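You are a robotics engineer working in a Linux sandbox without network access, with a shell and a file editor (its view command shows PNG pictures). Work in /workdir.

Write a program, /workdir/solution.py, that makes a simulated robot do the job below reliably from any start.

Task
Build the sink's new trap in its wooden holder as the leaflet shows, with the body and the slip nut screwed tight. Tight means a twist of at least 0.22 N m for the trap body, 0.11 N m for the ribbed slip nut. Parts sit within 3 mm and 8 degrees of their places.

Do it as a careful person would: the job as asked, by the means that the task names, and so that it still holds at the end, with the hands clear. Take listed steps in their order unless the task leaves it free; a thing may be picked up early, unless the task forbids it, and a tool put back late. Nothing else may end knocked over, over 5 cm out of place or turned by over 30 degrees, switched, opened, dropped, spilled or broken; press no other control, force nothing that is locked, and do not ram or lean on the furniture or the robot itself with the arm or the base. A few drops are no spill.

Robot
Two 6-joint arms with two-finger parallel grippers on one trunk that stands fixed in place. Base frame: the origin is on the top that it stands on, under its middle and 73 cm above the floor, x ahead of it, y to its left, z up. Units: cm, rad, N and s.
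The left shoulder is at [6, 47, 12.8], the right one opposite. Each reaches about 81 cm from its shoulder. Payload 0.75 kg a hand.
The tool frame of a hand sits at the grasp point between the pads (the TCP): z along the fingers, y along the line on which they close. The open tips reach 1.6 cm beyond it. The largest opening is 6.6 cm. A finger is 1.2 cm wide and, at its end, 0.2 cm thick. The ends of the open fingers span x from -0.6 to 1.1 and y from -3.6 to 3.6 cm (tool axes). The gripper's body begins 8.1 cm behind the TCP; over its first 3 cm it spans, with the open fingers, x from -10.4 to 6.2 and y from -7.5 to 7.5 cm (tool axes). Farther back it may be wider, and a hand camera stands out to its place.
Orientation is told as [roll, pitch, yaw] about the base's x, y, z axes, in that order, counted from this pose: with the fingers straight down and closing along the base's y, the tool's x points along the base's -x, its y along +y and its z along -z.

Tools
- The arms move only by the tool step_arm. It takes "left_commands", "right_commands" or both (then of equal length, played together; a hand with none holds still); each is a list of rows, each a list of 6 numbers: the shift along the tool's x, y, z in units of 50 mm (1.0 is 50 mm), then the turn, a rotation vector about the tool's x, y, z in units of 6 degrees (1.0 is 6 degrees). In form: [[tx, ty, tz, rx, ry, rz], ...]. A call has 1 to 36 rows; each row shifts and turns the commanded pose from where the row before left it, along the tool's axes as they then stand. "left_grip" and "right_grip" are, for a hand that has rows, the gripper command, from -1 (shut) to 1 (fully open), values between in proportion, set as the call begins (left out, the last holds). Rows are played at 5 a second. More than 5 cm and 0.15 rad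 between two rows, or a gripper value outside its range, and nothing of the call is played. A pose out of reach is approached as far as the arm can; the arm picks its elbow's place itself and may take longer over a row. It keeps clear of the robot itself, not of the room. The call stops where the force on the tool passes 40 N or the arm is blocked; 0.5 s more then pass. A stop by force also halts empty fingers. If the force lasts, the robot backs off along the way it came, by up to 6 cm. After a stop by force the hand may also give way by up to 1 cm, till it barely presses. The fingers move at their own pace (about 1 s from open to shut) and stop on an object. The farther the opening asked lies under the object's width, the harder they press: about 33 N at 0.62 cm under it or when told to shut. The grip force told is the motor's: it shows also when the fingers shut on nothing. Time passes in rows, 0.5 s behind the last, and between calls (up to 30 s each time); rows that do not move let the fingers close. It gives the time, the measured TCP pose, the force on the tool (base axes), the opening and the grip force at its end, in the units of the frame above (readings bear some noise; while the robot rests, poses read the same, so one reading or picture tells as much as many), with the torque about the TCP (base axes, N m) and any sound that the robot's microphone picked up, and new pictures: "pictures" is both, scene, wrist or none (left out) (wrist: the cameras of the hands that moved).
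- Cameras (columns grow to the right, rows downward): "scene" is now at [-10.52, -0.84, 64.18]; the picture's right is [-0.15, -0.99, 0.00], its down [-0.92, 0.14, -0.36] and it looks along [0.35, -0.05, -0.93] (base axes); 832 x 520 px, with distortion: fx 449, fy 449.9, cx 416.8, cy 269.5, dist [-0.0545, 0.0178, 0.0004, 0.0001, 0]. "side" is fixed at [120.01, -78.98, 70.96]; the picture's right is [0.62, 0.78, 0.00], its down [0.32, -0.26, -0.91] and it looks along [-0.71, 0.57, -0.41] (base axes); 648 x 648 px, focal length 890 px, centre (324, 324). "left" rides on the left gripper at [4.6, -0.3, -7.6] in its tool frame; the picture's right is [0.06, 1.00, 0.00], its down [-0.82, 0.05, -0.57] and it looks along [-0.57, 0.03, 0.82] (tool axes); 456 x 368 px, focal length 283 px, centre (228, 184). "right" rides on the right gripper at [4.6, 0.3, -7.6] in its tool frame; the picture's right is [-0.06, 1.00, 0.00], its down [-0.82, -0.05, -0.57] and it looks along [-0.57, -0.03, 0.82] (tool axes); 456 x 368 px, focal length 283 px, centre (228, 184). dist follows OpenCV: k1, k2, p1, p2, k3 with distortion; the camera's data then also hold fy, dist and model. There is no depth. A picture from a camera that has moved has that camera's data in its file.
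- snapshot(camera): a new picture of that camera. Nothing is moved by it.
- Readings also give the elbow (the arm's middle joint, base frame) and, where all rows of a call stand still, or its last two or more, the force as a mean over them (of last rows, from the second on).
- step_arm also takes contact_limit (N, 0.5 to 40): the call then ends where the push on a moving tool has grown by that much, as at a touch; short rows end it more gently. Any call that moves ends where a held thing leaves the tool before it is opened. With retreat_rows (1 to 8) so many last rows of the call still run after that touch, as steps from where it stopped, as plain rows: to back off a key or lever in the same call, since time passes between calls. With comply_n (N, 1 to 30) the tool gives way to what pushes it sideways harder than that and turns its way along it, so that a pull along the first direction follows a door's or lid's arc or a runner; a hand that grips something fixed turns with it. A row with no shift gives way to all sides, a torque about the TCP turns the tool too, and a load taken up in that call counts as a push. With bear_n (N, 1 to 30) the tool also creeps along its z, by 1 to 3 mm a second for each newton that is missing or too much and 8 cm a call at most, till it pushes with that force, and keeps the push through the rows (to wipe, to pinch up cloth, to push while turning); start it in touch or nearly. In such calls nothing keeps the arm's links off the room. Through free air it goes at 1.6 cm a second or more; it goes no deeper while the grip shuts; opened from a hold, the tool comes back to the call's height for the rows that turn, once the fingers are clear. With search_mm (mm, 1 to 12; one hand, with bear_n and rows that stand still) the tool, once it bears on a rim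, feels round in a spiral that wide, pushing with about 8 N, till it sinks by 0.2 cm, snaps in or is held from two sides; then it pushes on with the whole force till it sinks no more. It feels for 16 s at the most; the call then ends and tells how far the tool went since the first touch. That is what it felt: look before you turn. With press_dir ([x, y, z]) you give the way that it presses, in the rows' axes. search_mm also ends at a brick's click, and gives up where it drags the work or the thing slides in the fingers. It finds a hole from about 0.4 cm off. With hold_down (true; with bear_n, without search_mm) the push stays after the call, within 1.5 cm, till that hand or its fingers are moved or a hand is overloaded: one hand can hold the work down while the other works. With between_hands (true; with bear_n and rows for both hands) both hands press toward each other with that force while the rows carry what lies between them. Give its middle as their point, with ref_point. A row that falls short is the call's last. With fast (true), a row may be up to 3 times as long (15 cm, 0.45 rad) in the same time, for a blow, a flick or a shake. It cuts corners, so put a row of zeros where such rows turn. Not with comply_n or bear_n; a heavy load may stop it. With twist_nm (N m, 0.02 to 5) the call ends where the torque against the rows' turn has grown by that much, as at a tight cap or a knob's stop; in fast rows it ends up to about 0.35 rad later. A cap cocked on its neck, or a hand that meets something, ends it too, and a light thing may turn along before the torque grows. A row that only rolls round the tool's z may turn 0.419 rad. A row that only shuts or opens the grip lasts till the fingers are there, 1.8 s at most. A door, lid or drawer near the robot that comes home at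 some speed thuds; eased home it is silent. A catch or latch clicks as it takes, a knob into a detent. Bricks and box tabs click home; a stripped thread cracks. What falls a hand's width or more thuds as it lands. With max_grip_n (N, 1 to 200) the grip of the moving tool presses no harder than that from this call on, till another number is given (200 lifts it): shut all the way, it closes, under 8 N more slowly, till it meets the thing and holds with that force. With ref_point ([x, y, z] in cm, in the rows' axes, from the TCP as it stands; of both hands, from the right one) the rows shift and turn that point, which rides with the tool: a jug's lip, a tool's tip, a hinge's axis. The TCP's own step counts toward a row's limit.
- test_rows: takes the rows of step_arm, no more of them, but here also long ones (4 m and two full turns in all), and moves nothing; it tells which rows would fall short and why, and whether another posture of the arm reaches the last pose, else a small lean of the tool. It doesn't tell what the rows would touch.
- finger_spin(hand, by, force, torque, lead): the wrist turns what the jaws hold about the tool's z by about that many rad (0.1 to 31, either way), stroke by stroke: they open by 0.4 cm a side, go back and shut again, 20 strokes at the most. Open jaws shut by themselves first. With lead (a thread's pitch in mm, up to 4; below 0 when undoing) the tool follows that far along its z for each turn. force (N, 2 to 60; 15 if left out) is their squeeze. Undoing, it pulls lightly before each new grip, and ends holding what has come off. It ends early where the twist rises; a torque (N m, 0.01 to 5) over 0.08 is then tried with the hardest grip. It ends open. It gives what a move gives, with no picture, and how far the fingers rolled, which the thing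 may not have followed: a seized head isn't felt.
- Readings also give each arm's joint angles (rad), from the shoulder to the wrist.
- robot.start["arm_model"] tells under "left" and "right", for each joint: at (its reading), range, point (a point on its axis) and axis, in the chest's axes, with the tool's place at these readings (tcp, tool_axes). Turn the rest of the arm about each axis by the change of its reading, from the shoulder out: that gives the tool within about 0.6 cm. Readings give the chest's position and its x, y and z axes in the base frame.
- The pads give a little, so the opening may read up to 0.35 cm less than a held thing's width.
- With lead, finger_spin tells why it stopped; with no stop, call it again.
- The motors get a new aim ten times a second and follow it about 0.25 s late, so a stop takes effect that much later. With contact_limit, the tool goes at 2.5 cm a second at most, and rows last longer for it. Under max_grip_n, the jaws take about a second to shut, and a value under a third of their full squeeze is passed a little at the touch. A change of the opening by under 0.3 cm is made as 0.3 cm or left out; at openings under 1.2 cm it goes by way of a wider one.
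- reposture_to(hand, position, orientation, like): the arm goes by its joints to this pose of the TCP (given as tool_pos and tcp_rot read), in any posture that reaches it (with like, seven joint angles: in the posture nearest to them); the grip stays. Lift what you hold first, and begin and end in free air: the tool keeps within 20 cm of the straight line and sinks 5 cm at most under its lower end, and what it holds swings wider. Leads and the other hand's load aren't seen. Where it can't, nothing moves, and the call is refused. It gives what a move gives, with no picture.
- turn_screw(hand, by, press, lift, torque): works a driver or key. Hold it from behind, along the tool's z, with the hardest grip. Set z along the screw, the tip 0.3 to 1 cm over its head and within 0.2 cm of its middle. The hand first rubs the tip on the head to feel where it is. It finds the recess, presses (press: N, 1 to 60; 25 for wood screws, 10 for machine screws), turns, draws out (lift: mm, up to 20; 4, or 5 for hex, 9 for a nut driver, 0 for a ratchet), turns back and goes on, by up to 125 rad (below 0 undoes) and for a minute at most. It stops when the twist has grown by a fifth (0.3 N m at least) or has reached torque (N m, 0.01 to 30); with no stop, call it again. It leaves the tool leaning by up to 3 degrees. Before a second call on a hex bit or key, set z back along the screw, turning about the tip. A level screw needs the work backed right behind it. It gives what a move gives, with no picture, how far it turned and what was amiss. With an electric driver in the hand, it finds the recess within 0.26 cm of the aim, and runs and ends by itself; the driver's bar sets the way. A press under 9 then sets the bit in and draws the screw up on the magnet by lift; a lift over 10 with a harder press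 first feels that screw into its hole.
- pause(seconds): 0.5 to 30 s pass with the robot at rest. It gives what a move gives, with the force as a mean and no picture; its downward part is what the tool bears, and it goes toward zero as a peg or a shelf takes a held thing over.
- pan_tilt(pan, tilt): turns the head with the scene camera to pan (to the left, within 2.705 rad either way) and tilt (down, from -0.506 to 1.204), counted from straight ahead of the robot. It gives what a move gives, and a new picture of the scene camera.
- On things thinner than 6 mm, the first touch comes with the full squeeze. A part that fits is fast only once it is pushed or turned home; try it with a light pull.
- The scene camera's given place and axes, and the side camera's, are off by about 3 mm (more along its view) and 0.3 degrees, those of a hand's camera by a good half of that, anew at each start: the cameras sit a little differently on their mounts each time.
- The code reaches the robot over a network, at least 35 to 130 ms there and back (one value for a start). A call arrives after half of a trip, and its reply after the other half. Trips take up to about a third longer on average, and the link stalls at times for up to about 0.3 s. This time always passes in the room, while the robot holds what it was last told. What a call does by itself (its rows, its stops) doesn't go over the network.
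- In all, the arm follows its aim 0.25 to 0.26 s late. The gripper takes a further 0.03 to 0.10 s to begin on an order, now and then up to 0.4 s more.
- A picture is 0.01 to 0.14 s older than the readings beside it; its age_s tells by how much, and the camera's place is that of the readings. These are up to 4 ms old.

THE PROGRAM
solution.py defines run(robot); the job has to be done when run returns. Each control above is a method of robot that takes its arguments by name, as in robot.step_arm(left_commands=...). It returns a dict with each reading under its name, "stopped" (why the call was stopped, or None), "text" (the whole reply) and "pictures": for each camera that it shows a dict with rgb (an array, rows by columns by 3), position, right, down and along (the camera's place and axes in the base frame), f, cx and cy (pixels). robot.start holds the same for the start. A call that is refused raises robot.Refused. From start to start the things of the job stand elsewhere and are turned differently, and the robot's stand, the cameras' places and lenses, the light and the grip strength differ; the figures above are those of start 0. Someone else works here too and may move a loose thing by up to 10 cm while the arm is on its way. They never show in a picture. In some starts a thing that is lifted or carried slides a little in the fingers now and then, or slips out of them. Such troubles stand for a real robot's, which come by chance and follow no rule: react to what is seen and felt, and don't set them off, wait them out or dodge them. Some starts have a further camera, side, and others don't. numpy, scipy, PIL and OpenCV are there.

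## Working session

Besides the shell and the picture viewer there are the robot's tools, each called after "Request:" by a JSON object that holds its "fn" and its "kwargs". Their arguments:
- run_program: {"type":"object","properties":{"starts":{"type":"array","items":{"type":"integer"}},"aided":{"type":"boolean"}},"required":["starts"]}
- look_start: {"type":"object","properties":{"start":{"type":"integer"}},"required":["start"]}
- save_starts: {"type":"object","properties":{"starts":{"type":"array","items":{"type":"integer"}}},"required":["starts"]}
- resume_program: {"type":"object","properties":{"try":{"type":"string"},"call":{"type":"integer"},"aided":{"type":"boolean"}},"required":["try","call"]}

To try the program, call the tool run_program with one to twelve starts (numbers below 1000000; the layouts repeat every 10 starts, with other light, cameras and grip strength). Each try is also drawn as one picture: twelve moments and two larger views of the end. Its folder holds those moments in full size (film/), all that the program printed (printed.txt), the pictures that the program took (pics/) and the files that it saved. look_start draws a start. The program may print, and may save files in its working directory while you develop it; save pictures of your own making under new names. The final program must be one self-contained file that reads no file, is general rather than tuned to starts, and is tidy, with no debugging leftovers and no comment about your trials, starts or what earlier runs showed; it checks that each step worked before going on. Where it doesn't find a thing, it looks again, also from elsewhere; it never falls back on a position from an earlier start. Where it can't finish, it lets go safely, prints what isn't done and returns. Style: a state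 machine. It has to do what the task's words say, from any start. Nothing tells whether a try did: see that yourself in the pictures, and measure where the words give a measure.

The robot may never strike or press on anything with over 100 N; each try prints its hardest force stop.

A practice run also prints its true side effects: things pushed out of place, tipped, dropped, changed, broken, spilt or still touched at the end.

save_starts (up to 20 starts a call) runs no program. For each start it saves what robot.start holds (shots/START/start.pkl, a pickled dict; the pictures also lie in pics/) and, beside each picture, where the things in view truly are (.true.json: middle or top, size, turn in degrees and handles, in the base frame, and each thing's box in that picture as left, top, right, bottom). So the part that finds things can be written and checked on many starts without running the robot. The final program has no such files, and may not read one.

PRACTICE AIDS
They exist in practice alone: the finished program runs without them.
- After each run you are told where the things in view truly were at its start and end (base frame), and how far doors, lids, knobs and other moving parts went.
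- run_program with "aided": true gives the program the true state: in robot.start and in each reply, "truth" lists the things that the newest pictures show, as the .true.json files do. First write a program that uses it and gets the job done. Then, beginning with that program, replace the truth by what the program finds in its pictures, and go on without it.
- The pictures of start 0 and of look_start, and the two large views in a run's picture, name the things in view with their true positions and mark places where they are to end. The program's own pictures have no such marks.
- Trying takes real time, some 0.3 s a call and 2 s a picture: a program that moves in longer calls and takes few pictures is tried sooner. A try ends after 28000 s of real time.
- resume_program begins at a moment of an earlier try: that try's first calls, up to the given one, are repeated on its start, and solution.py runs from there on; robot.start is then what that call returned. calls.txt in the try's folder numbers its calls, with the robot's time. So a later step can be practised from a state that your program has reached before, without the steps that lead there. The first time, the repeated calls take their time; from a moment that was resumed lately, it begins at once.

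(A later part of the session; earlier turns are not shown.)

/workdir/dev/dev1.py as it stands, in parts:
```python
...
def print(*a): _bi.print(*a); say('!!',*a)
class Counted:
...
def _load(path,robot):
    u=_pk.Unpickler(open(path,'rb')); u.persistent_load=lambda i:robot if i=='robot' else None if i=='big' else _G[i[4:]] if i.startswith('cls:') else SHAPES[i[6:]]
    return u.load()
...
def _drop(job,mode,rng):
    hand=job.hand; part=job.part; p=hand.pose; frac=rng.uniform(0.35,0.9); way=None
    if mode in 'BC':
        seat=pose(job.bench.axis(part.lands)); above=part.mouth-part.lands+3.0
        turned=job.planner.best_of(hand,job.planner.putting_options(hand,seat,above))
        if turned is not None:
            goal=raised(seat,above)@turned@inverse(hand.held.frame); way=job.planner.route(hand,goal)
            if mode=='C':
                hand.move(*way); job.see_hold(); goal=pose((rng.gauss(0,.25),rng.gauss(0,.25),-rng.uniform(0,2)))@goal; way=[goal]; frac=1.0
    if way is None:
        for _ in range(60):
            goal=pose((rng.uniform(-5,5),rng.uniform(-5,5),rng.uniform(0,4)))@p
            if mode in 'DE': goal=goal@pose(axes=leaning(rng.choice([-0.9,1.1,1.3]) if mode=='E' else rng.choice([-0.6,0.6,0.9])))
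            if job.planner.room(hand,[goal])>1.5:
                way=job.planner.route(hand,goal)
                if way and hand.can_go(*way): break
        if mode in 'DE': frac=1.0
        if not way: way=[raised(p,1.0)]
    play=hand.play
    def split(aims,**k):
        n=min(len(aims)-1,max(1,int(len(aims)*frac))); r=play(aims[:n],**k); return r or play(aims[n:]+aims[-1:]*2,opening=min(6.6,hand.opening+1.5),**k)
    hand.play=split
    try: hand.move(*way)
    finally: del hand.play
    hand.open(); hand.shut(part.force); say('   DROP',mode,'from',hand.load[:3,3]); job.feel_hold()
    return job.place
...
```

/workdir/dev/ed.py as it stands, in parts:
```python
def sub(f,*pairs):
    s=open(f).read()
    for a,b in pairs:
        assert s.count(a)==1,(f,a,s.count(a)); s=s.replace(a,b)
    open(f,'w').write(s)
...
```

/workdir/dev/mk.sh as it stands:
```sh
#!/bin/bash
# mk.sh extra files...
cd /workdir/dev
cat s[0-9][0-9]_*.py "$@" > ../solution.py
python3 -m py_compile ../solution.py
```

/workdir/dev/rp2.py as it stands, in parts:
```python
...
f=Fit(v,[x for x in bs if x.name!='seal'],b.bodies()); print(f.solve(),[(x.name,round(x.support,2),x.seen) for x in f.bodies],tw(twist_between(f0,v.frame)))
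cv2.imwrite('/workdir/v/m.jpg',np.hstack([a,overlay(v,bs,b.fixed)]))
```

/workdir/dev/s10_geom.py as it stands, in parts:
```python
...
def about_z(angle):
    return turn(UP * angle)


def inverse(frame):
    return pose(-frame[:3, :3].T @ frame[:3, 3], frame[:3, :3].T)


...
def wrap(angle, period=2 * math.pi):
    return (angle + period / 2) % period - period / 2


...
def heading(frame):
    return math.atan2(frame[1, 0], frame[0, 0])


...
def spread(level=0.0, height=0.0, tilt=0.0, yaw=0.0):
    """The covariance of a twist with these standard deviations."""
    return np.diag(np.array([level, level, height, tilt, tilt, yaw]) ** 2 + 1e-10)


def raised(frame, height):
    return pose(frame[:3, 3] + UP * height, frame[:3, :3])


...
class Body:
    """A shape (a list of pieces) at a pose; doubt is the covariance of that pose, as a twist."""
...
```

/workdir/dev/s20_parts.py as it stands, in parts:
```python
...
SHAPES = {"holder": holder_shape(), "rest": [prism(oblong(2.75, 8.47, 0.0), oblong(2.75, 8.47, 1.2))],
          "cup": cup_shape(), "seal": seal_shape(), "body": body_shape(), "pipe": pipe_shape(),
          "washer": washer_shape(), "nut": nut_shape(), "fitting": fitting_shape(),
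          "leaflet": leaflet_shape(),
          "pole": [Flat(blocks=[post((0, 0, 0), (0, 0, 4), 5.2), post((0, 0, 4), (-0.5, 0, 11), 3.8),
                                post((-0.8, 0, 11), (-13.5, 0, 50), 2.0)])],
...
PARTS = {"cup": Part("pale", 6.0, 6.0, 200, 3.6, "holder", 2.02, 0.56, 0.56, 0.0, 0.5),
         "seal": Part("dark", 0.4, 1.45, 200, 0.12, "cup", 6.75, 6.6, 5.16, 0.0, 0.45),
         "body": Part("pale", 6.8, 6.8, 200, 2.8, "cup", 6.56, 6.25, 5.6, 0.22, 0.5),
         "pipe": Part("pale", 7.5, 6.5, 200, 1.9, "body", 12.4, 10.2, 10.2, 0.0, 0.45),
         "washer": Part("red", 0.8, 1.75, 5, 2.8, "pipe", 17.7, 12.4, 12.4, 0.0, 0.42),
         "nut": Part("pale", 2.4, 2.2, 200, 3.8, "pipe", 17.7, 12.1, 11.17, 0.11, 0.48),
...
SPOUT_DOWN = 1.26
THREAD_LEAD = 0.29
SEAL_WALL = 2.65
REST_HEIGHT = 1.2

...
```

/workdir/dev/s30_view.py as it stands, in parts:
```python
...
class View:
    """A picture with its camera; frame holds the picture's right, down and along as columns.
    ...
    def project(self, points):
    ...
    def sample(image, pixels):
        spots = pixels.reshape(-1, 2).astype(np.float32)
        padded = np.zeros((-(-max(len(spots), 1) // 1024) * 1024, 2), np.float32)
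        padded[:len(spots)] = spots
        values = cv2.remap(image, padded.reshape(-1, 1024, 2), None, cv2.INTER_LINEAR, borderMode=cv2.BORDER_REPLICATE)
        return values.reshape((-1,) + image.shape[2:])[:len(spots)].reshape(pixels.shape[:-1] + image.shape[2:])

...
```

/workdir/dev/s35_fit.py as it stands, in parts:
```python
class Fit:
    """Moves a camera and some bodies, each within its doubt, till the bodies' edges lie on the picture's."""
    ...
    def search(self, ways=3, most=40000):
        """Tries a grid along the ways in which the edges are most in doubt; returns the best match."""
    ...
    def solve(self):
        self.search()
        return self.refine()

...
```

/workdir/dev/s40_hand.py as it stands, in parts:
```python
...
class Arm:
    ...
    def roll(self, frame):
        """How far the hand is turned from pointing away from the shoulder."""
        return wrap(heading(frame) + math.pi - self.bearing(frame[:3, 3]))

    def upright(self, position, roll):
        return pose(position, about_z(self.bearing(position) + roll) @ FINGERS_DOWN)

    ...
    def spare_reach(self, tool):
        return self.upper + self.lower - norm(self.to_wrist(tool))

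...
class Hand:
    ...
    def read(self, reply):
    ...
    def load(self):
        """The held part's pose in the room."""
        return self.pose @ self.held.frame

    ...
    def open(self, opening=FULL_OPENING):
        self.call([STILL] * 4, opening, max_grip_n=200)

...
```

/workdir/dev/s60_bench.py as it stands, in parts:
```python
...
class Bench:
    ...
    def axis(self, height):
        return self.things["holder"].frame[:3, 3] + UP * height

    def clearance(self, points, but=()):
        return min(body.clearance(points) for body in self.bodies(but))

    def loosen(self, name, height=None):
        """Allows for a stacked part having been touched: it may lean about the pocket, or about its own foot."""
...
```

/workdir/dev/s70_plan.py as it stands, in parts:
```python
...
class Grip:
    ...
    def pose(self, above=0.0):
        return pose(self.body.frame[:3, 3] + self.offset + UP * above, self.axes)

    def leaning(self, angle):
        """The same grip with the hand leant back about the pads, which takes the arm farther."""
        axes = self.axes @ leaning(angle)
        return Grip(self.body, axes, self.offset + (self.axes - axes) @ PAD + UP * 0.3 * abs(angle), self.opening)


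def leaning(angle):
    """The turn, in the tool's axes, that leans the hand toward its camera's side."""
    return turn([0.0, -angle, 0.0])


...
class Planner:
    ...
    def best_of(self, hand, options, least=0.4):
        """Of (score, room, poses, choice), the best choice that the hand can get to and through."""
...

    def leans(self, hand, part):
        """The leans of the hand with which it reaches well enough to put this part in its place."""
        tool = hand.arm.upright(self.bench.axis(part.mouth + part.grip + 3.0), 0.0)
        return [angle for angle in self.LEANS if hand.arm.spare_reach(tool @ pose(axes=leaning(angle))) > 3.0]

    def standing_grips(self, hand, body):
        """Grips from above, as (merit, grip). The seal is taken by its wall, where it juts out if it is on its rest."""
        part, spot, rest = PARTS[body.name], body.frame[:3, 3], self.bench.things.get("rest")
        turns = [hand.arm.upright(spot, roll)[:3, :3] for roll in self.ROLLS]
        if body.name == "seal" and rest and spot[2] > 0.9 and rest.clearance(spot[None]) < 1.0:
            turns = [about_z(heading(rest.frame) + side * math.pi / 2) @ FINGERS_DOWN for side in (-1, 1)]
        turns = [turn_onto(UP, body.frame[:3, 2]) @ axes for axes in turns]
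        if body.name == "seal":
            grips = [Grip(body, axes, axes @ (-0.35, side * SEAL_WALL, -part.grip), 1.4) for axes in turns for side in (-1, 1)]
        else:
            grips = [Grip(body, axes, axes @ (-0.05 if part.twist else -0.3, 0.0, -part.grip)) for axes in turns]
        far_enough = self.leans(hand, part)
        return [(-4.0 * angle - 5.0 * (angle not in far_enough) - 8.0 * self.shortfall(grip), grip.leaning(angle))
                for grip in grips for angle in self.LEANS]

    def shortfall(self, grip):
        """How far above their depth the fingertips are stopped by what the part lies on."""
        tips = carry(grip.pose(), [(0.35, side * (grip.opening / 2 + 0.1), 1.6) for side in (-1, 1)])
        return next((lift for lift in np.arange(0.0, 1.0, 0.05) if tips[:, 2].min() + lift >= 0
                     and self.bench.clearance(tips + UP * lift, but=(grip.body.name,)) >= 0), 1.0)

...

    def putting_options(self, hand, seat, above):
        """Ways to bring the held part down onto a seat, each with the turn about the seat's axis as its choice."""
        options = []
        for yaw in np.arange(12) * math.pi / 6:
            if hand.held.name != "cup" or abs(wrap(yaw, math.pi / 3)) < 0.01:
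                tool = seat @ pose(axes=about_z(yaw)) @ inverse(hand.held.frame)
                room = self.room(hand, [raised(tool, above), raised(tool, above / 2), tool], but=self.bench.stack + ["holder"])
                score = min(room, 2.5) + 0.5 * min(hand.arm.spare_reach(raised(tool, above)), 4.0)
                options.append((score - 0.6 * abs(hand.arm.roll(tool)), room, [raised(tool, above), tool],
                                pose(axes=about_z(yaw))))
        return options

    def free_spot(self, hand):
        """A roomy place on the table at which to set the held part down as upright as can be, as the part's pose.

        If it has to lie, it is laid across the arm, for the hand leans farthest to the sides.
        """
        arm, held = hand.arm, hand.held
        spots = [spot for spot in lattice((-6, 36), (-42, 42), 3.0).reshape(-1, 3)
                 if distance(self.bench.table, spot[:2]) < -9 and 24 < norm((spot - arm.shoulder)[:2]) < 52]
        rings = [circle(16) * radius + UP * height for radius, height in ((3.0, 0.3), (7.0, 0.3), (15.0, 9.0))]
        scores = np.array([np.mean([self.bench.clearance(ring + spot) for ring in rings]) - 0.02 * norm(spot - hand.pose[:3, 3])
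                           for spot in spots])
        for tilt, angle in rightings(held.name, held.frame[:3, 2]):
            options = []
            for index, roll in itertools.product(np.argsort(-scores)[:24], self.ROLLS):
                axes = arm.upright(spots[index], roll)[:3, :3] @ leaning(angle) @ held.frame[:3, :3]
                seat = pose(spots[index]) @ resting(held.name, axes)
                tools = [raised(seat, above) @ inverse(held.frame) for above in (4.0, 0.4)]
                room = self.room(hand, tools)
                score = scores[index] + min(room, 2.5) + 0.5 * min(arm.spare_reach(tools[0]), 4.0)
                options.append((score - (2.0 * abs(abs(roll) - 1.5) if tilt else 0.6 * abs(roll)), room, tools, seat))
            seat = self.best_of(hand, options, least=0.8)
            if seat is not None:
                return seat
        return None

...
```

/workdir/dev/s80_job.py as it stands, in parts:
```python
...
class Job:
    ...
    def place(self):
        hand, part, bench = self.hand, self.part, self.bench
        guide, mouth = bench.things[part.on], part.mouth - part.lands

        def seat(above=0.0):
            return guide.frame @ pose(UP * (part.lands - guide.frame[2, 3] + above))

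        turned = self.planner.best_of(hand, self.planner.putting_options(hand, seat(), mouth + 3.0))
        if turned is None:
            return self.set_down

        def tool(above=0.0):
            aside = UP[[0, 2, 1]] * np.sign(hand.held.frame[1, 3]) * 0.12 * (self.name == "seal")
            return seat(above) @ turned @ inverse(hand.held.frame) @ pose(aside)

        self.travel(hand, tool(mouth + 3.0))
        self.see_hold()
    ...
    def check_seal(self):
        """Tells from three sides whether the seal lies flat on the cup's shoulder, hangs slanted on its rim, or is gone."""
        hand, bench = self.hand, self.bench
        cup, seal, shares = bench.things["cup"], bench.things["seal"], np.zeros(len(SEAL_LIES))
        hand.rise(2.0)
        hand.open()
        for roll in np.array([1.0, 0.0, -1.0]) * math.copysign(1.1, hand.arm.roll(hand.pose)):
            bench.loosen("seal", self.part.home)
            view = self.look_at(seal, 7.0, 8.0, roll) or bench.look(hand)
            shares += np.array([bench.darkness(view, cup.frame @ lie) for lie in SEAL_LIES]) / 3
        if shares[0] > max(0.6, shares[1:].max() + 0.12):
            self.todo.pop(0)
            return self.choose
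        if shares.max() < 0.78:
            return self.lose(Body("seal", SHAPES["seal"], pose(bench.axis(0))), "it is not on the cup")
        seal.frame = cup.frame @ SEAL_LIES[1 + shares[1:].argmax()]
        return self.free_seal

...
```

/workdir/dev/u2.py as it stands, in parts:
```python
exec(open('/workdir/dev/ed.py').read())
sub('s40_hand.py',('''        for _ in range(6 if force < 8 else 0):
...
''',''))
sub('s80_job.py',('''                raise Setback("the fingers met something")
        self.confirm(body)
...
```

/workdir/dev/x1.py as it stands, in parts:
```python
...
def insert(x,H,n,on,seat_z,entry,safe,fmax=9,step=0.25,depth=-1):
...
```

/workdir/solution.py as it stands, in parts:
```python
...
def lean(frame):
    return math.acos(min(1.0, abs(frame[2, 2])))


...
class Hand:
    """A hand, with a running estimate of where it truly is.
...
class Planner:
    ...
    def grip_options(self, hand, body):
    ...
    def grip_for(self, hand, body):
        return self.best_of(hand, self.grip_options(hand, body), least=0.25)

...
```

```bash
cd /workdir/runs; cat > /workdir/dev/yaw1.py <<'E'
import glob,re,os
for d in sorted(glob.glob('/workdir/runs/0[5-8]*')):
    f=d+'/log.txt'
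    if not os.path.exists(f): continue
    L=open(f).read().split('\n')
    def yaws(p): return [(float(re.search(r'yaw (\S+)',l).group(1)), re.search(r'true \[(.*?)\]',l).group(1)) for l in L if l.startswith(p) and 'yaw' in l and 'true [' in l]
    s=[(l.split()[2],float(re.search(r'yaw (\S+)',l).group(1))) for l in L if l.startswith('== body') and re.search(r'yaw -?\d',l) and l.split()[2] in('screw','regrip','check')]
    c=yaws('== cup check'); p=yaws('== body pick')
    if s and s[-1][0]=='check' and c:
        tot=0
        for a,b in zip(s,s[1:]):
            dd=(a[1]-b[1]+8)%360-8; tot+=dd
        print(os.path.basename(d),'cup',c[-1][0],'start',p[0][0] if p else None,'land',s[0][1],'end',s[-1][1],'total',tot,'end-cup',(s[-1][1]-c[-1][0])%360,s[0][0])
E
python3 /workdir/dev/yaw1.py | sort -k1.13 | awk '{print}' | head -90
```

```text
081_start144 cup -149.0 start -121.0 land -29.0 end 137.0 total 914.0 end-cup 286.0 screw
081_start145 cup -149.0 start -25.0 land 0.0 end 167.0 total 913.0 end-cup 316.0 screw
081_start141 cup -149.0 start 58.0 land 1.0 end 169.0 total 912.0 end-cup 318.0 screw
081_start140 cup -150.0 start -121.0 land -90.0 end 80.0 total 910.0 end-cup 230.0 screw
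075_start134 cup -29.0 start -121.0 land -28.0 end 142.0 total 910.0 end-cup 171.0 screw
075_start137 cup -29.0 start 167.0 land 180.0 end -11.0 total 911.0 end-cup 18.0 screw
081_start147 cup -29.0 start 167.0 land 180.0 end -12.0 total 912.0 end-cup 17.0 screw
081_start146 cup -87.0 start 73.0 land 91.0 end -101.0 total 912.0 end-cup 346.0 regrip
081_start142 cup -88.0 start -10.0 land 0.0 end 167.0 total 913.0 end-cup 255.0 screw
075_start138 cup 28.0 start -51.0 land -26.0 end 144.0 total 910.0 end-cup 116.0 regrip
075_start133 cup 29.0 start 54.0 land 29.0 end -162.0 total 911.0 end-cup 169.0 screw
081_start148 cup 30.0 start -51.0 land -29.0 end 140.0 total 911.0 end-cup 110.0 regrip
081_start149 cup 30.0 start 48.0 land 135.0 end -57.0 total 912.0 end-cup 273.0 screw
075_start139 cup 32.0 start 48.0 land 120.0 end -72.0 total 912.0 end-cup 256.0 screw
081_start143 cup 33.0 start 54.0 land 31.0 end -163.0 total 914.0 end-cup 164.0 screw
```

```bash
cd /workdir/dev; cat > hy1.py <<'E'
import sys,json,glob,numpy as np,cv2
sys.path.insert(0,'/workdir'); from solution import *
from PIL import Image
H={0:(9,-10),1:(16,5),2:(11,10),3:(16,5),4:(11,0),5:(16,5),6:(9,10),7:(14,-5),8:(16,-5),9:(14,-5)}
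tiles=[]
for k in range(10):
    d='/workdir/runs/082_start100%d/pics/'%k
    fs=sorted(f for f in glob.glob(d+'*.png') if 'scene' not in f and 'side' not in f and not f.split('/')[-1].startswith('000'))
    best=None
    for f in fs[1:4]:
        p=json.load(open(f[:-4]+'.json')); p=p.get('camera',p) if isinstance(p.get('camera'),dict) else p
        p['rgb']=np.array(Image.open(f).convert('RGB'))
        if 'f' not in p: print(p.keys())
        v=View(p); v.doubt=spread(1.0,0.6,0.04,0.04)
        b=Body('holder',SHAPES['holder'],pose(H[k]+(0,),about_z(np.pi/2)))
        s=Fit(v,[b]).solve()
        if best is None or s*b.seen>best[0]: best=(s*b.seen,v,s)
    v=best[1]
    y,x=np.meshgrid(np.linspace(8,-8,320),np.linspace(6.5,-6.5,260))
    P=np.stack([x+H[k][0],y+H[k][1],np.full_like(x,0.56)],-1)
    im=v.sample(v.rgb,v.project(P)); g=im.mean(2); m=np.median(g)
    g=np.clip(128+ (g-cv2.GaussianBlur(g,(0,0),12))/m*900,0,255).astype(np.uint8)
    g=cv2.putText(cv2.cvtColor(g,cv2.COLOR_GRAY2BGR),'%d %.2f'%(k,best[2]),(120,140),0,0.7,(0,0,255),2)
    tiles.append(g)
cv2.imwrite('/workdir/v/m.jpg',np.vstack([np.hstack(tiles[:5]),np.hstack(tiles[5:])]))
E
python3 hy1.py; cat ../runs/082_start1000/pics/010_right.json | head -c 600; for d in ../runs/081_start14?; do python3 - <<E
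import pickle,glob,sys
E
done
```

```text
{"position": [7.86, -21.37, 24.76], "right": [-0.9898, 0.1416, -0.0186], "down": [0.1048, 0.8086, 0.5789], "along": [0.097, 0.5711, -0.8152], "f": 283.3, "cx": 228.0, "cy": 184.0, "age_s": 0.038}
```

View /workdir/v/m.jpg

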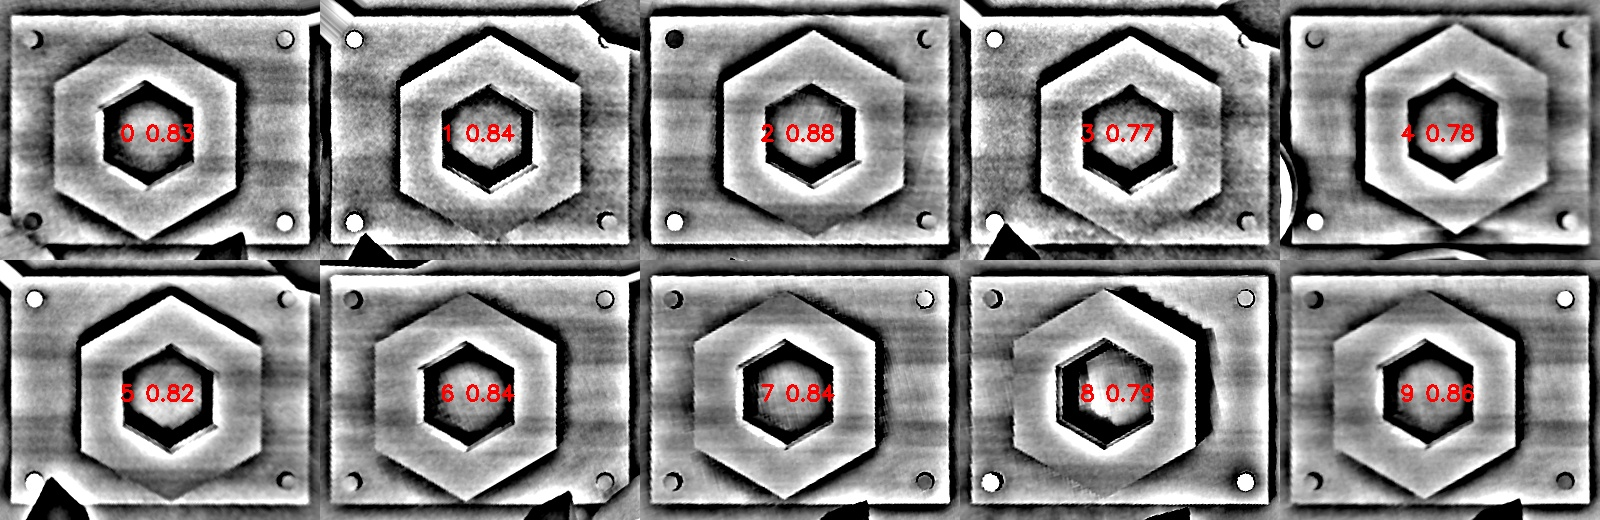

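```bash
cd /workdir/dev; cat ed.py; python3 - <<'E'
exec(open('/workdir/dev/ed.py').read())
sub('s20_parts.py',("THREAD_LEAD = 0.29\n","THREAD_LEAD = 0.29\nBODY_THREAD = math.radians(912)\n"))
sub('s60_bench.py',
('''    def clearance(self, points, but=()):
        return min(body''','''    def spout_yaw(self):
        """As the leaflet shows it, the spout points along the holder's long side, to the reader's right."""
        facing = next((heading(body.frame) for body in self.fixed if body.name == "leaflet"), 0.0)
        right = facing - math.pi / 2
        return right + wrap(heading(self.things["holder"].frame) - right, math.pi)

    def landing_yaw(self):
        """How the body has to be put on the cup, for its spout to point that way at the thread's end."""
        return self.spout_yaw() + BODY_THREAD

    def clearance(self, points, but=()):
        return min(body'''))
sub('s70_plan.py',
('''    def leans(self, hand, part):
        """The leans of the hand with which it reaches well enough to put this part in its place."""
        tool = hand.arm.upright(self.bench.axis(part.mouth + part.grip + 3.0), 0.0)
        return [angle for angle in self.LEANS if hand.arm.spare_reach(tool @ pose(axes=leaning(angle))) > 3.0]
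''','''    def toil(self, hand, grip, angle):
        """How hard it is to put the part in its place with this upright grip, if the hand is leant by this angle."""
        arm, body, part = hand.arm, grip.body, PARTS[grip.body.name]
        if body.name != "body":
            tool = arm.upright(self.bench.axis(part.mouth + part.grip + 3.0), 0.0) @ pose(axes=leaning(angle))
            return 5.0 * (arm.spare_reach(tool) < 3.0)
        seat = pose(self.bench.axis(part.mouth), about_z(self.bench.landing_yaw()))
        tool = seat @ inverse(body.frame) @ grip.leaning(angle).pose()
        room = self.room(hand, [raised(tool, 3.0), tool], but=("body",))
        easy = room > 1.0 and arm.spare_reach(raised(tool, 3.0)) > 3.0 and abs(arm.roll(tool)) < 2.5
        return 0.4 * abs(arm.roll(tool)) + 3.0 * angle * abs(arm.roll(tool)) if easy else 6.0
'''),
('''        far_enough = self.leans(hand, part)
        return [(-4.0 * angle - 5.0 * (angle not in far_enough) - 8.0 * self.shortfall(grip), grip.leaning(angle))
''','''        return [(-4.0 * angle - self.toil(hand, grip, angle) - 8.0 * self.shortfall(grip), grip.leaning(angle))
'''),
('''    def putting_options(self, hand, seat, above):
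        """Ways to bring the held part down onto a seat, each with the turn about the seat's axis as its choice."""
        options = []
        for yaw in np.arange(12) * math.pi / 6:
            if hand.held.name != "cup" or abs(wrap(yaw, math.pi / 3)) < 0.01:
                tool = seat @ pose(axes=about_z(yaw)) @ inverse(hand.held.frame)
                room = self.room(hand, [raised(tool, above), raised(tool, above / 2), tool], but=self.bench.stack + ["holder"])
                score = min(room, 2.5) + 0.5 * min(hand.arm.spare_reach(raised(tool, above)), 4.0)
                options.append((score - 0.6 * abs(hand.arm.roll(tool)), room, [raised(tool, above), tool],
                                pose(axes=about_z(yaw))))
        return options
''','''    def turn_on_seat(self, hand, seat, above, yaws):
        """Of these turns about a seat's axis, the best with which to bring the held part down onto it, or None."""
        options = []
        for turned in [pose(axes=about_z(yaw)) for yaw in yaws]:
            tool = seat @ turned @ inverse(hand.held.frame)
            room = self.room(hand, [raised(tool, above), raised(tool, above / 2), tool], but=self.bench.stack + ["holder"])
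            score = min(room, 2.5) + 0.5 * min(hand.arm.spare_reach(raised(tool, above)), 4.0)
            options.append((score - 0.6 * abs(hand.arm.roll(tool)), room, [raised(tool, above), tool], turned))
        return self.best_of(hand, options)
'''),
('''        If it has to lie, it is laid across the arm, for the hand leans farthest to the sides.
''','''        If it has to lie, it is laid across the arm, for the hand leans farthest to the sides.
        The body is stood with its spout as it is to be put on the cup.
'''),
('''                score = scores[index] + min(room, 2.5) + 0.5 * min(arm.spare_reach(tools[0]), 4.0)
''','''                score = scores[index] + min(room, 2.5) + 0.5 * min(arm.spare_reach(tools[0]), 4.0)
                if held.name == "body" and not tilt:
                    score -= abs(wrap(heading(seat) - self.bench.landing_yaw()))
'''))
sub('s80_job.py',
('''        turned = self.planner.best_of(hand, self.planner.putting_options(hand, seat(), mouth + 3.0))
''','''        yaws = np.arange(0.0, 6.0, math.pi / (3 if self.name == "cup" else 6))
        if self.name == "body" and self.detours["body"] < self.MOST_DETOURS - 3:
            yaws = [bench.landing_yaw() - heading(seat())]
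        turned = self.planner.turn_on_seat(hand, seat(), mouth + 3.0, yaws)
'''),
('''                self.todo.pop(0)
                return self.choose
            bench.loosen(self.name, self.part.home)
''','''                if self.name == "body" and abs(wrap(heading(body.frame) - bench.spout_yaw())) > math.radians(8):
                    print("not done: the spout does not point as the leaflet shows")
                self.todo.pop(0)
                return self.choose
            bench.loosen(self.name, self.part.home)
'''))
sub('dev1.py',("turned=job.planner.best_of(hand,job.planner.putting_options(hand,seat,above))","turned=job.planner.turn_on_seat(hand,seat,above,np.arange(6)*math.pi/3)"))
E
grep -n "putting_options\|\.leans(" *.py | head; ./mk.sh dev0.py dev1.py; sed -n 150,200p dev1.py; cat t4.py | head -40
```

```text
def sub(f,*pairs):
    s=open(f).read()
    for a,b in pairs:
        assert s.count(a)==1,(f,a,s.count(a)); s=s.replace(a,b)
    open(f,'w').write(s)
def between(f,a,b,new):
    s=open(f).read(); i=s.index(a); j=s.index(b,i) if b else len(s); open(f,'w').write(s[:i]+new+s[j:])
patch_hover.py:5:    turned=job.planner.best_of(hand,job.planner.putting_options(hand,seat(),3.0))
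patch_seal.py:5:    turned=job.planner.best_of(hand,job.planner.putting_options(hand,seat(),3.0,bench.stack+['holder']))
        modes=dict(w.split(':') for w in plan if ':' in w)
        if 'table' in plan and job.todo and (job.name not in modes or job.name in job.dropped and (job.detours[job.name]>8 and not job.hand.held or state==job.place or state==job.pick and job.name!='seal' and tilt_of(job.grip.body.frame)<0.01)):
            if job.hand.held: job.attempt(job.set_down)
            say('== TABLE DONE',job.name,job.detours[job.name],R.truth.get(job.name)); job.todo.pop(0); job.guesses=[]; state=job.choose; continue
        if state==job.place and job.name in modes and job.name not in job.dropped:
            job.dropped.append(job.name); mode=rng.choice(modes[job.name])
            def drop(): return _drop(job,mode,rng)
            state=job.attempt(drop); continue
        _tag[0]=job.name+'_'+state.__name__
        t=R.truth.get(job.name); b=job.bench.things.get(job.name) if state.__name__!='choose' else None
        if state.__name__=='choose' and job.bench.stack: t=R.truth.get(job.bench.stack[-1]); b=job.bench.things.get(job.bench.stack[-1])
        say('== %s %s call %d t %.0f real %.0f cpu %.0f'%(job.name,state.__name__,R.n,R.t,_time.time()-_T0,_time.process_time()),job.hand.side,
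            'est %s %.1fdeg'%((b.frame[:3,3]-job.bench.axis(0)*(b.name in job.bench.stack)),math.degrees(lean(b.frame))) if b else '','true %s yaw %s tilt %s'%(t['centre'],t['yaw'],t['tilt']) if t else '')
        _dump(job,state.__name__,'ck%d.pkl'%R.n)
        if _tag[0] in stop or ('setback' in stop and sum(job.detours.values())>=int(stop[stop.index('setback')+1])): break
        try: state=job.attempt(state)
        except Exception: say(_tb.format_exc()); raise
    _pk.dump(_J,open('joints.pkl','wb'))
    say('END todo',job.todo,'setbacks',dict(job.detours),'calls',R.n,'t %.0f real %.0f'%(R.t,_time.time()-_T0))
def run(robot):
    keep('start', robot.start)
    a=Arm(robot,'right')
    R=rpy2R([0,0,1.3]); p0=np.array([16,-2,16.])
    def show(t,r):
        print('%-8s'%t,'cmd',np.round((a.p-p0)*10,1),'got',np.round((np.array(r['right_tool_pos'])-p0)*10,1),'cam',np.round((np.array(r['right_tcp_rot'])-[0,0,1.3])*1000),r['right_wrist_force'],r['time'],file=_g)
    _g=open('fine.txt','w')
    a.go([20,-20,20],R); show('arrive',a.go(p0,R))
    for i in range(2): show('pause',robot.pause(seconds=2))
    show('still',a.go(a.p,R,still=0))
    for ax in range(3):
        for d in (1,1,1,1,-1,-1,-1,-1,-1,-1,-1,-1,1,1,1,1):
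            e=np.zeros(3); e[ax]=d*0.1
            show('xyz'[ax]+str(d),a.go(a.p+e,R,still=0))
    for tgt in ([0,0,0],[.1,0,0],[.1,.1,0],[0,.1,0],[0,0,0],[0,0,.1]):
        rows=[]; cur=a.p
        for k,amp in enumerate((0.6,-0.5,0.4,-0.3,0.2,-0.1,0)):
            nx=p0+tgt+amp*np.array([1,0.5,1]); rows.append([float(x) for x in R.T@(nx-cur)/5]+[0,0,0]); cur=nx
        a.p=cur; show('dither',robot.step_arm(right_commands=rows))
    print(robot.test_rows(right_commands=a.rows([16,25,16],R,step=100,astep=10))['text'],file=_g)
    r=robot.test_rows(right_commands=a.rows([4,-5,8],R,step=100,astep=10));print({k:v for k,v in r.items()},file=_g)
    _g.close()
```

```bash
cd /workdir/dev; cat > yaw2.py <<'E'
import sys,glob,re,os,random,time
os.chdir('/tmp')
src=open('/workdir/solution.py').read()
import types; m=types.ModuleType('solution'); sys.modules['solution']=m; exec(src,m.__dict__); globals().update({k:v for k,v in m.__dict__.items() if not k.startswith('__')})
m.say=lambda *a:None
Hand.can_go=lambda s,*t:True
for d in sorted(glob.glob('/workdir/runs/081_start14?')):
    n=re.search(r'== body choose call (\d+)',open(d+'/log.txt').read()).group(1)
    job,_=m._load('%s/ck%s.pkl'%(d,n),None); b=job.bench; P=job.planner
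    lf=[x for x in b.fixed if x.name=='leaflet']
    print(d[-3:],'leaflet',[(x.frame[:2,3].round(0),round(math.degrees(heading(x.frame))),round(float(x.support),2)) for x in lf],'spout %.1f'%math.degrees(wrap(b.spout_yaw())),'holder',b.axis(0).round(0),'body',b.things['body'].frame[:2,3].round(0))
    body=b.things['body']; f0=body.frame; out=[]
    for dy in np.arange(8)*math.pi/4:
        body.frame=f0@pose(axes=about_z(dy)); best=None
        sc={h:max([o[0] for o in P.grip_options(h,body) if o[1]>0.25],default=-99) for h in job.hands}
        h=max(sc,key=sc.get); g=P.grip_for(h,body)
        if g is None: out.append('none'); continue
        seat=pose(b.axis(6.56),about_z(b.landing_yaw())); tool=seat@inverse(body.frame)@g.pose()
        ok=P.room(h,[raised(tool,3),tool],but=('body',))>0.4
        out.append('%s l%.1f %.1f>%.1f%s'%(h.side[0],lean(g.pose()),h.arm.roll(g.pose()),h.arm.roll(tool),'' if ok else ' X'))
    print('    ',' | '.join(out))
E
python3 yaw2.py
```

```text
140 leaflet [(array([-12.,  -8.]), 177, 0.37)] spout 89.7 holder [  9. -10.   0.] body [ 21. -24.]
     r l0.0 0.0>0.3 | r l0.0 0.5>-0.0 | r l0.0 1.0>-0.3 | r l0.0 1.0>-1.1 | r l0.0 1.5>-1.4 | r l0.0 -1.5>1.1 | r l0.0 -1.0>0.8 | r l0.0 -1.0>0.1
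141 leaflet [(array([28., 14.]), 0, 0.98)] spout -90.1 holder [15.  5.  0.] body [26. 44.]
     l l0.0 -1.5>0.5 | l l0.0 0.0>1.2 | l l0.0 0.0>0.4 | l l0.0 0.0>-0.4 | l l0.0 1.0>-0.2 | l l0.0 1.0>-1.0 | l l0.0 1.5>-1.2 | l l0.0 -1.5>1.3
142 leaflet [(array([31., 12.]), 3, 0.87)] spout -90.1 holder [11. 10. -0.] body [ 3. 31.]
     l l0.0 -1.0>0.6 | l l0.0 -0.5>0.4 | l l0.0 0.0>0.1 | l l0.0 0.5>-0.2 | l l0.0 1.0>-0.5 | l l0.0 1.5>-0.8 | l l0.0 1.5>-1.6 | l l0.0 -1.5>0.9
143 leaflet [(array([40.,  9.]), 0, 0.97)] spout -89.8 holder [16.  5. -0.] body [29. 11.]
     l l0.0 -0.5>0.7 | l l0.0 -0.0>0.4 | l l0.0 -0.0>-0.4 | l l0.0 0.5>-0.6 | l l0.0 1.0>-0.9 | l l0.0 1.5>-1.2 | l l0.0 -1.5>1.3 | l l0.0 -1.0>1.0
144 leaflet [(array([30., -2.]), 0, 0.97)] spout -89.9 holder [11.  0. -0.] body [-3. 14.]
     l l0.0 1.5>-1.3 | l l0.0 -1.5>1.2 | l l0.0 -1.0>0.9 | l l0.0 -1.0>0.2 | l l0.0 -0.5>-0.1 | l l0.0 1.0>0.6 | l l0.0 1.0>-0.2 | l l0.0 1.0>-1.0
145 leaflet [(array([30., 13.]), 0, 0.85)] spout -89.8 holder [16.  5.  0.] body [-2. 20.]
     l l0.0 -1.0>0.7 | l l0.0 -0.5>0.4 | l l0.0 0.0>0.1 | l l0.0 0.5>-0.2 | l l0.0 1.0>-0.4 | l l0.0 1.0>-1.2 | l l0.0 1.5>-1.5 | l l0.0 -1.5>1.0
146 leaflet [(array([-11.,  10.]), 177, 0.3)] spout 90.0 holder [ 9. 10. -0.] body [ 20. -20.]
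     r l0.3 2.5>-0.6 | r l0.3 -2.5>-0.1 | r l0.3 -1.5>0.1 | r l0.3 -1.0>-0.1 | r l0.3 0.0>0.1 | r l0.3 0.5>-0.2 | r l0.3 1.5>0.0 | r l0.3 2.0>-0.3
147 leaflet [(array([-8.,  5.]), -174, 0.47)] spout 90.3 holder [14. -5. -0.] body [  3. -13.]
     r l0.0 -1.0>1.3 | r l0.0 -1.0>0.5 | r l0.0 -0.5>0.2 | r l0.0 -0.5>-0.6 | r l0.0 1.0>0.2 | r l0.0 1.0>-0.6 | r l0.0 1.5>-0.9 | r l0.0 -1.5>1.6
148 leaflet [(array([39.,  1.]), 3, 0.9)] spout -90.3 holder [16. -5. -0.] body [ 6. 24.]
     l l0.2 -2.5>0.0 | l l0.2 -1.5>0.2 | l l0.2 -1.0>-0.1 | l l0.2 0.0>0.1 | l l0.2 0.5>-0.1 | l l0.2 1.5>0.1 | l l0.2 2.0>-0.2 | l l0.2 2.5>-0.5
149 leaflet [(array([ -8., -12.]), -177, 0.38)] spout 89.9 holder [14. -6.  0.] body [ 31. -48.]
     r l0.0 -1.5>1.1 | r l0.0 -1.0>0.9 | r l0.0 -1.0>0.1 | r l0.0 -0.0>0.3 | r l0.0 -0.0>-0.5 | r l0.0 1.0>-0.3 | r l0.0 1.0>-1.1 | r l0.0 1.5>-1.4
```

```bash
cd /workdir/dev; echo "pipe_choose setback 24" > stop.txt; ./mk.sh dev0.py dev1.py; cat drops.txt
```

```text
(no output)
```

Request:
{"fn": "run_program", "kwargs": {"starts": [150,151,152,153,154,155,156,157,158,159], "aided": true}}

```text
start 150: the program ran to its end; ended at 403 s after 235 calls; force stops 0; side effects: none; picture: runs/083_start150/film.png
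truly, at the start (base frame, cm): trap cup middle [21.3, -7.7, 3.0], turned -168.0 degrees; black seal middle [-4.6, -18.8, 1.4], turned 80.0 degrees; inlet pipe middle [6.2, -20.0, 3.8], turned -115.0 degrees; red washer middle [19.6, 4.9, 0.4], turned -85.0 degrees; steel waste fitting middle [16.3, 13.8, 2.0], turned -174.0 degrees; trap body middle [20.0, -24.9, 3.4], turned -121.0 degrees; ribbed slip nut middle [22.0, 22.8, 1.2], turned 107.0 degrees; seal rest middle [-4.6, -18.8, 0.6], turned 80.0 degrees
truly, at the end (base frame, cm): trap cup middle [9.0, -10.0, 3.6], turned -153.0 degrees; black seal middle [9.0, -10.0, 5.4], turned 164.0 degrees; inlet pipe middle [6.2, -20.0, 3.8], turned -115.0 degrees; red washer middle [19.6, 4.9, 0.4], turned -85.0 degrees; steel waste fitting middle [16.3, 13.8, 2.0], turned -174.0 degrees; trap body middle [8.9, -8.7, 9.0], turned 92.0 degrees; ribbed slip nut middle [22.0, 22.8, 1.2], turned 107.0 degrees; seal rest middle [-4.6, -18.9, 0.6], turned 79.0 degrees; trap leaflet middle [-21.2, -6.9, 13.3], turned 87.0 degrees
setback while at pick (cup): the fingers are empty
body: twist 0.37 N m

start 151: the program ran to its end; ended at 283 s after 174 calls; force stops 0; side effects: none; picture: runs/083_start151/film.png
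truly, at the start (base frame, cm): trap cup middle [4.5, 11.6, 3.0], turned -155.0 degrees; black seal middle [16.1, 28.0, 1.4], turned -59.0 degrees; inlet pipe middle [15.2, 14.5, 3.8], turned -157.0 degrees; red washer middle [10.1, -10.2, 0.4], turned 46.0 degrees; steel waste fitting middle [7.0, -18.3, 2.0], turned -90.0 degrees; trap body middle [27.1, 45.0, 3.4], turned 58.0 degrees; ribbed slip nut middle [19.2, -14.9, 1.2], turned 44.0 degrees; trap leaflet middle [37.6, 14.2, 13.3], turned -91.0 degrees; seal rest middle [16.1, 28.0, 0.6], turned -59.0 degrees
truly, at the end (base frame, cm): trap cup middle [16.0, 5.0, 3.6], turned -152.0 degrees; black seal middle [16.0, 5.0, 5.4], turned -3.0 degrees; inlet pipe middle [15.2, 14.5, 3.8], turned -157.0 degrees; red washer middle [10.1, -10.2, 0.4], turned 46.0 degrees; steel waste fitting middle [7.0, -18.3, 2.0], turned -90.0 degrees; trap body middle [16.0, 3.7, 9.0], turned -91.0 degrees; ribbed slip nut middle [19.2, -14.9, 1.2], turned 44.0 degrees; trap leaflet middle [37.6, 14.2, 13.3], turned -91.0 degrees; seal rest middle [16.0, 28.0, 0.6], turned -59.0 degrees
body: twist 0.56 N m

start 152: the program ran to its end; ended at 285 s after 179 calls; force stops 0; side effects: none; picture: runs/083_start152/film.png
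truly, at the start (base frame, cm): trap cup middle [21.5, 21.4, 3.0], turned -66.0 degrees; black seal middle [20.1, 33.6, 1.4], turned -100.0 degrees; inlet pipe middle [23.1, -7.6, 3.8], turned -167.0 degrees; red washer middle [2.8, 22.1, 0.4], turned 19.0 degrees; steel waste fitting middle [15.6, -29.1, 2.0], turned -6.0 degrees; trap body middle [4.4, 30.7, 3.4], turned -10.0 degrees; ribbed slip nut middle [4.5, -22.9, 1.2], turned 102.0 degrees; trap leaflet middle [40.7, 12.9, 13.3], turned -86.0 degrees; seal rest middle [20.1, 33.6, 0.6], turned -100.0 degrees
truly, at the end (base frame, cm): trap cup middle [11.0, 10.0, 3.6], turned -92.0 degrees; black seal middle [11.0, 10.0, 5.4], turned -164.0 degrees; inlet pipe middle [23.1, -7.6, 3.8], turned -167.0 degrees; red washer middle [2.8, 22.1, 0.4], turned 19.0 degrees; steel waste fitting middle [15.6, -29.1, 2.0], turned -6.0 degrees; trap body middle [11.1, 8.7, 9.0], turned -87.0 degrees; ribbed slip nut middle [4.5, -22.9, 1.2], turned 102.0 degrees; seal rest middle [20.0, 33.6, 0.6], turned -101.0 degrees; trap leaflet middle [40.7, 12.9, 13.3], turned -86.0 degrees
body: twist 0.39 N m

start 153: the program ran to its end; ended at 328 s after 190 calls; force stops 0; side effects: none; picture: runs/083_start153/film.png
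truly, at the start (base frame, cm): trap cup middle [10.3, 32.3, 3.0], turned 32.0 degrees; black seal middle [14.7, 21.6, 1.4], turned -74.0 degrees; inlet pipe middle [28.4, -3.9, 3.8], turned -33.0 degrees; red washer middle [3.7, -23.0, 0.4], turned -175.0 degrees; steel waste fitting middle [7.1, 8.3, 2.0], turned -96.0 degrees; trap body middle [30.1, 12.2, 3.4], turned 54.0 degrees; ribbed slip nut middle [19.4, -28.3, 1.2], turned 127.0 degrees; trap leaflet middle [49.5, 8.7, 13.3], turned -89.0 degrees; seal rest middle [14.7, 21.6, 0.6], turned -74.0 degrees
truly, at the end (base frame, cm): trap cup middle [16.0, 5.0, 3.6], turned 27.0 degrees; black seal middle [16.0, 5.0, 5.4], turned -169.0 degrees; inlet pipe middle [28.4, -3.9, 3.8], turned -33.0 degrees; red washer middle [3.7, -23.0, 0.4], turned -175.0 degrees; steel waste fitting middle [7.1, 8.3, 2.0], turned -96.0 degrees; trap body middle [16.0, 3.7, 9.0], turned -88.0 degrees; ribbed slip nut middle [19.4, -28.3, 1.2], turned 127.0 degrees; seal rest middle [14.6, 21.7, 0.6], turned -74.0 degrees; trap leaflet middle [49.5, 8.7, 13.3], turned -89.0 degrees
setback while at pick (body): it is not where it was seen
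body: twist 0.39 N m

start 154: the program ran to its end; ended at 304 s after 196 calls; force stops 0; side effects: none; picture: runs/083_start154/film.png
truly, at the start (base frame, cm): trap cup middle [8.4, 10.6, 3.0], turned -116.0 degrees; black seal middle [10.4, 25.3, 1.4], turned -89.0 degrees; inlet pipe middle [0.0, -10.3, 3.8], turned -172.0 degrees; red washer middle [22.6, -21.1, 0.4], turned 119.0 degrees; steel waste fitting middle [13.4, -16.0, 2.0], turned -144.0 degrees; trap body middle [-3.3, 12.9, 3.4], turned -121.0 degrees; ribbed slip nut middle [2.0, -31.0, 1.2], turned 101.0 degrees; seal rest middle [10.4, 25.3, 0.6], turned -89.0 degrees
truly, at the end (base frame, cm): trap cup middle [11.0, 0.0, 3.6], turned -93.0 degrees; black seal middle [11.0, 0.0, 5.4], turned 177.0 degrees; inlet pipe middle [0.0, -10.3, 3.8], turned -172.0 degrees; red washer middle [22.6, -21.1, 0.4], turned 119.0 degrees; steel waste fitting middle [13.4, -16.0, 2.0], turned -144.0 degrees; trap body middle [11.0, -1.3, 9.0], turned -89.0 degrees; ribbed slip nut middle [2.0, -31.0, 1.2], turned 101.0 degrees; trap leaflet middle [39.4, -2.7, 13.3], turned -89.0 degrees; seal rest middle [10.4, 25.3, 0.6], turned -89.0 degrees
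body: twist 0.34 N m

start 155: the program ran to its end; ended at 458 s after 264 calls; force stops 0; side effects: none; picture: runs/083_start155/film.png
truly, at the start (base frame, cm): trap cup middle [9.6, 21.5, 3.0], turned -162.0 degrees; black seal middle [20.1, 22.5, 1.4], turned -107.0 degrees; inlet pipe middle [25.5, 11.3, 3.8], turned -170.0 degrees; red washer middle [3.6, 8.9, 0.4], turned -69.0 degrees; steel waste fitting middle [4.7, -17.6, 2.0], turned 114.0 degrees; trap body middle [-0.9, 20.3, 3.4], turned -25.0 degrees; ribbed slip nut middle [20.2, -19.1, 1.2], turned -155.0 degrees; trap leaflet middle [39.1, 13.1, 13.3], turned -91.0 degrees; seal rest middle [20.1, 22.5, 0.6], turned -107.0 degrees
truly, at the end (base frame, cm): trap cup middle [16.0, 5.0, 3.6], turned -93.0 degrees; black seal middle [16.0, 5.0, 5.4], turned -172.0 degrees; inlet pipe middle [25.5, 11.3, 3.8], turned -170.0 degrees; red washer middle [3.6, 8.9, 0.4], turned -69.0 degrees; steel waste fitting middle [4.7, -17.6, 2.0], turned 114.0 degrees; trap body middle [16.0, 3.7, 9.0], turned -88.0 degrees; ribbed slip nut middle [20.2, -19.1, 1.2], turned -155.0 degrees; seal rest middle [20.3, 22.7, 0.6], turned -110.0 degrees; trap leaflet middle [39.1, 13.1, 13.3], turned -91.0 degrees
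setback while at pick (cup): the fingers are empty
setback while at pick (body): the fingers are empty
body: twist 0.45 N m

start 156: the program ran to its end; ended at 334 s after 201 calls; force stops 0; side effects: none; picture: runs/083_start156/film.png
truly, at the start (base frame, cm): trap cup middle [22.9, -7.6, 3.0], turned -85.0 degrees; black seal middle [5.2, -11.1, 1.4], turned 54.0 degrees; inlet pipe middle [14.4, 33.6, 3.8], turned -76.0 degrees; red washer middle [11.9, 22.4, 0.4], turned -9.0 degrees; steel waste fitting middle [23.0, 22.0, 2.0], turned -167.0 degrees; trap body middle [20.3, -18.4, 3.4], turned 73.0 degrees; ribbed slip nut middle [23.4, 5.3, 1.2], turned 40.0 degrees
truly, at the end (base frame, cm): trap cup middle [9.0, 10.0, 3.6], turned -33.0 degrees; black seal middle [9.0, 10.0, 5.4], turned 57.0 degrees; inlet pipe middle [14.4, 33.6, 3.8], turned -76.0 degrees; red washer middle [11.9, 22.4, 0.4], turned -9.0 degrees; steel waste fitting middle [23.0, 22.0, 2.0], turned -167.0 degrees; trap body middle [8.9, 11.3, 9.0], turned 93.0 degrees; ribbed slip nut middle [23.4, 5.3, 1.2], turned 40.0 degrees; seal rest middle [5.2, -11.1, 0.6], turned 54.0 degrees; trap leaflet middle [-20.2, 9.7, 13.3], turned 86.0 degrees
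body: twist 0.35 N m

start 157: the program ran to its end; ended at 288 s after 175 calls; force stops 0; side effects: none; picture: runs/083_start157/film.png
truly, at the start (base frame, cm): trap cup middle [24.9, -27.8, 3.0], turned -67.0 degrees; black seal middle [15.0, -29.1, 1.4], turned 81.0 degrees; inlet pipe middle [16.8, -19.4, 3.8], turned -154.0 degrees; red washer middle [27.6, -0.7, 0.4], turned 39.0 degrees; steel waste fitting middle [24.5, 18.7, 2.0], turned 140.0 degrees; trap body middle [1.1, -12.8, 3.4], turned 167.0 degrees; ribbed slip nut middle [5.7, 27.2, 1.2], turned 89.0 degrees; seal rest middle [15.0, -29.1, 0.6], turned 81.0 degrees
truly, at the end (base frame, cm): trap cup middle [14.0, -5.0, 3.6], turned -33.0 degrees; black seal middle [14.0, -5.0, 5.4], turned 169.0 degrees; inlet pipe middle [16.8, -19.4, 3.8], turned -154.0 degrees; red washer middle [27.6, -0.7, 0.4], turned 39.0 degrees; steel waste fitting middle [24.5, 18.7, 2.0], turned 140.0 degrees; trap body middle [14.0, -3.7, 9.0], turned 91.0 degrees; ribbed slip nut middle [5.7, 27.2, 1.2], turned 89.0 degrees; seal rest middle [15.0, -29.2, 0.6], turned 81.0 degrees; trap leaflet middle [-17.7, 3.1, 13.3], turned 95.0 degrees
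body: twist 0.37 N m

start 158: the program ran to its end; ended at 419 s after 254 calls; force stops 0; side effects: none; picture: runs/083_start158/film.png
truly, at the start (base frame, cm): trap cup middle [3.2, -21.6, 3.0], turned 41.0 degrees; black seal middle [31.4, 8.3, 1.4], turned -106.0 degrees; inlet pipe middle [25.0, -16.0, 3.8], turned -75.0 degrees; red washer middle [19.0, -22.8, 0.4], turned -14.0 degrees; steel waste fitting middle [29.1, -25.2, 2.0], turned 151.0 degrees; trap body middle [7.1, 23.2, 3.4], turned -51.0 degrees; ribbed slip nut middle [25.1, -40.4, 1.2], turned 34.0 degrees; seal rest middle [31.4, 8.3, 0.6], turned -106.0 degrees
truly, at the end (base frame, cm): trap cup middle [16.0, -5.0, 3.6], turned 27.0 degrees; black seal middle [16.0, -4.9, 5.4], turned -172.0 degrees; inlet pipe middle [25.0, -16.0, 3.8], turned -75.0 degrees; red washer middle [19.0, -22.8, 0.4], turned -14.0 degrees; steel waste fitting middle [29.1, -25.2, 2.0], turned 151.0 degrees; trap body middle [16.1, -6.3, 9.0], turned -87.0 degrees; ribbed slip nut middle [25.1, -40.4, 1.2], turned 34.0 degrees; seal rest middle [31.3, 8.3, 0.6], turned -106.0 degrees; trap leaflet middle [48.4, 2.3, 13.3], turned -86.0 degrees
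body: twist 0.36 N m

start 159: the program ran to its end; ended at 361 s after 213 calls; force stops 0; side effects: none; picture: runs/083_start159/film.png
truly, at the start (base frame, cm): trap cup middle [24.7, -25.4, 3.0], turned 0.0 degrees; black seal middle [4.7, -25.9, 1.4], turned 51.0 degrees; inlet pipe middle [19.0, 20.2, 3.8], turned 0.0 degrees; red washer middle [8.5, 23.0, 0.4], turned -15.0 degrees; steel waste fitting middle [30.2, -7.6, 2.0], turned -149.0 degrees; trap body middle [31.3, -46.4, 3.4], turned 48.0 degrees; ribbed slip nut middle [28.1, 11.0, 1.2], turned -150.0 degrees; seal rest middle [4.7, -25.9, 0.6], turned 51.0 degrees
truly, at the end (base frame, cm): trap cup middle [14.0, -5.0, 3.6], turned 27.0 degrees; black seal middle [14.0, -5.0, 5.4], turned -12.0 degrees; inlet pipe middle [19.0, 20.2, 3.8], turned 0.0 degrees; red washer middle [8.5, 23.0, 0.4], turned -15.0 degrees; steel waste fitting middle [30.2, -7.6, 2.0], turned -149.0 degrees; trap body middle [14.0, -3.7, 9.0], turned 92.0 degrees; ribbed slip nut middle [28.1, 11.0, 1.2], turned -150.0 degrees; seal rest middle [4.7, -26.0, 0.6], turned 51.0 degrees; trap leaflet middle [-17.2, -9.9, 13.3], turned 93.0 degrees
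setback while at pick (seal): it is not where it was seen
setback while at pick (body): it is not where it was seen
body: twist 0.36 N m
not done: the spout does not point as the leaflet shows
```

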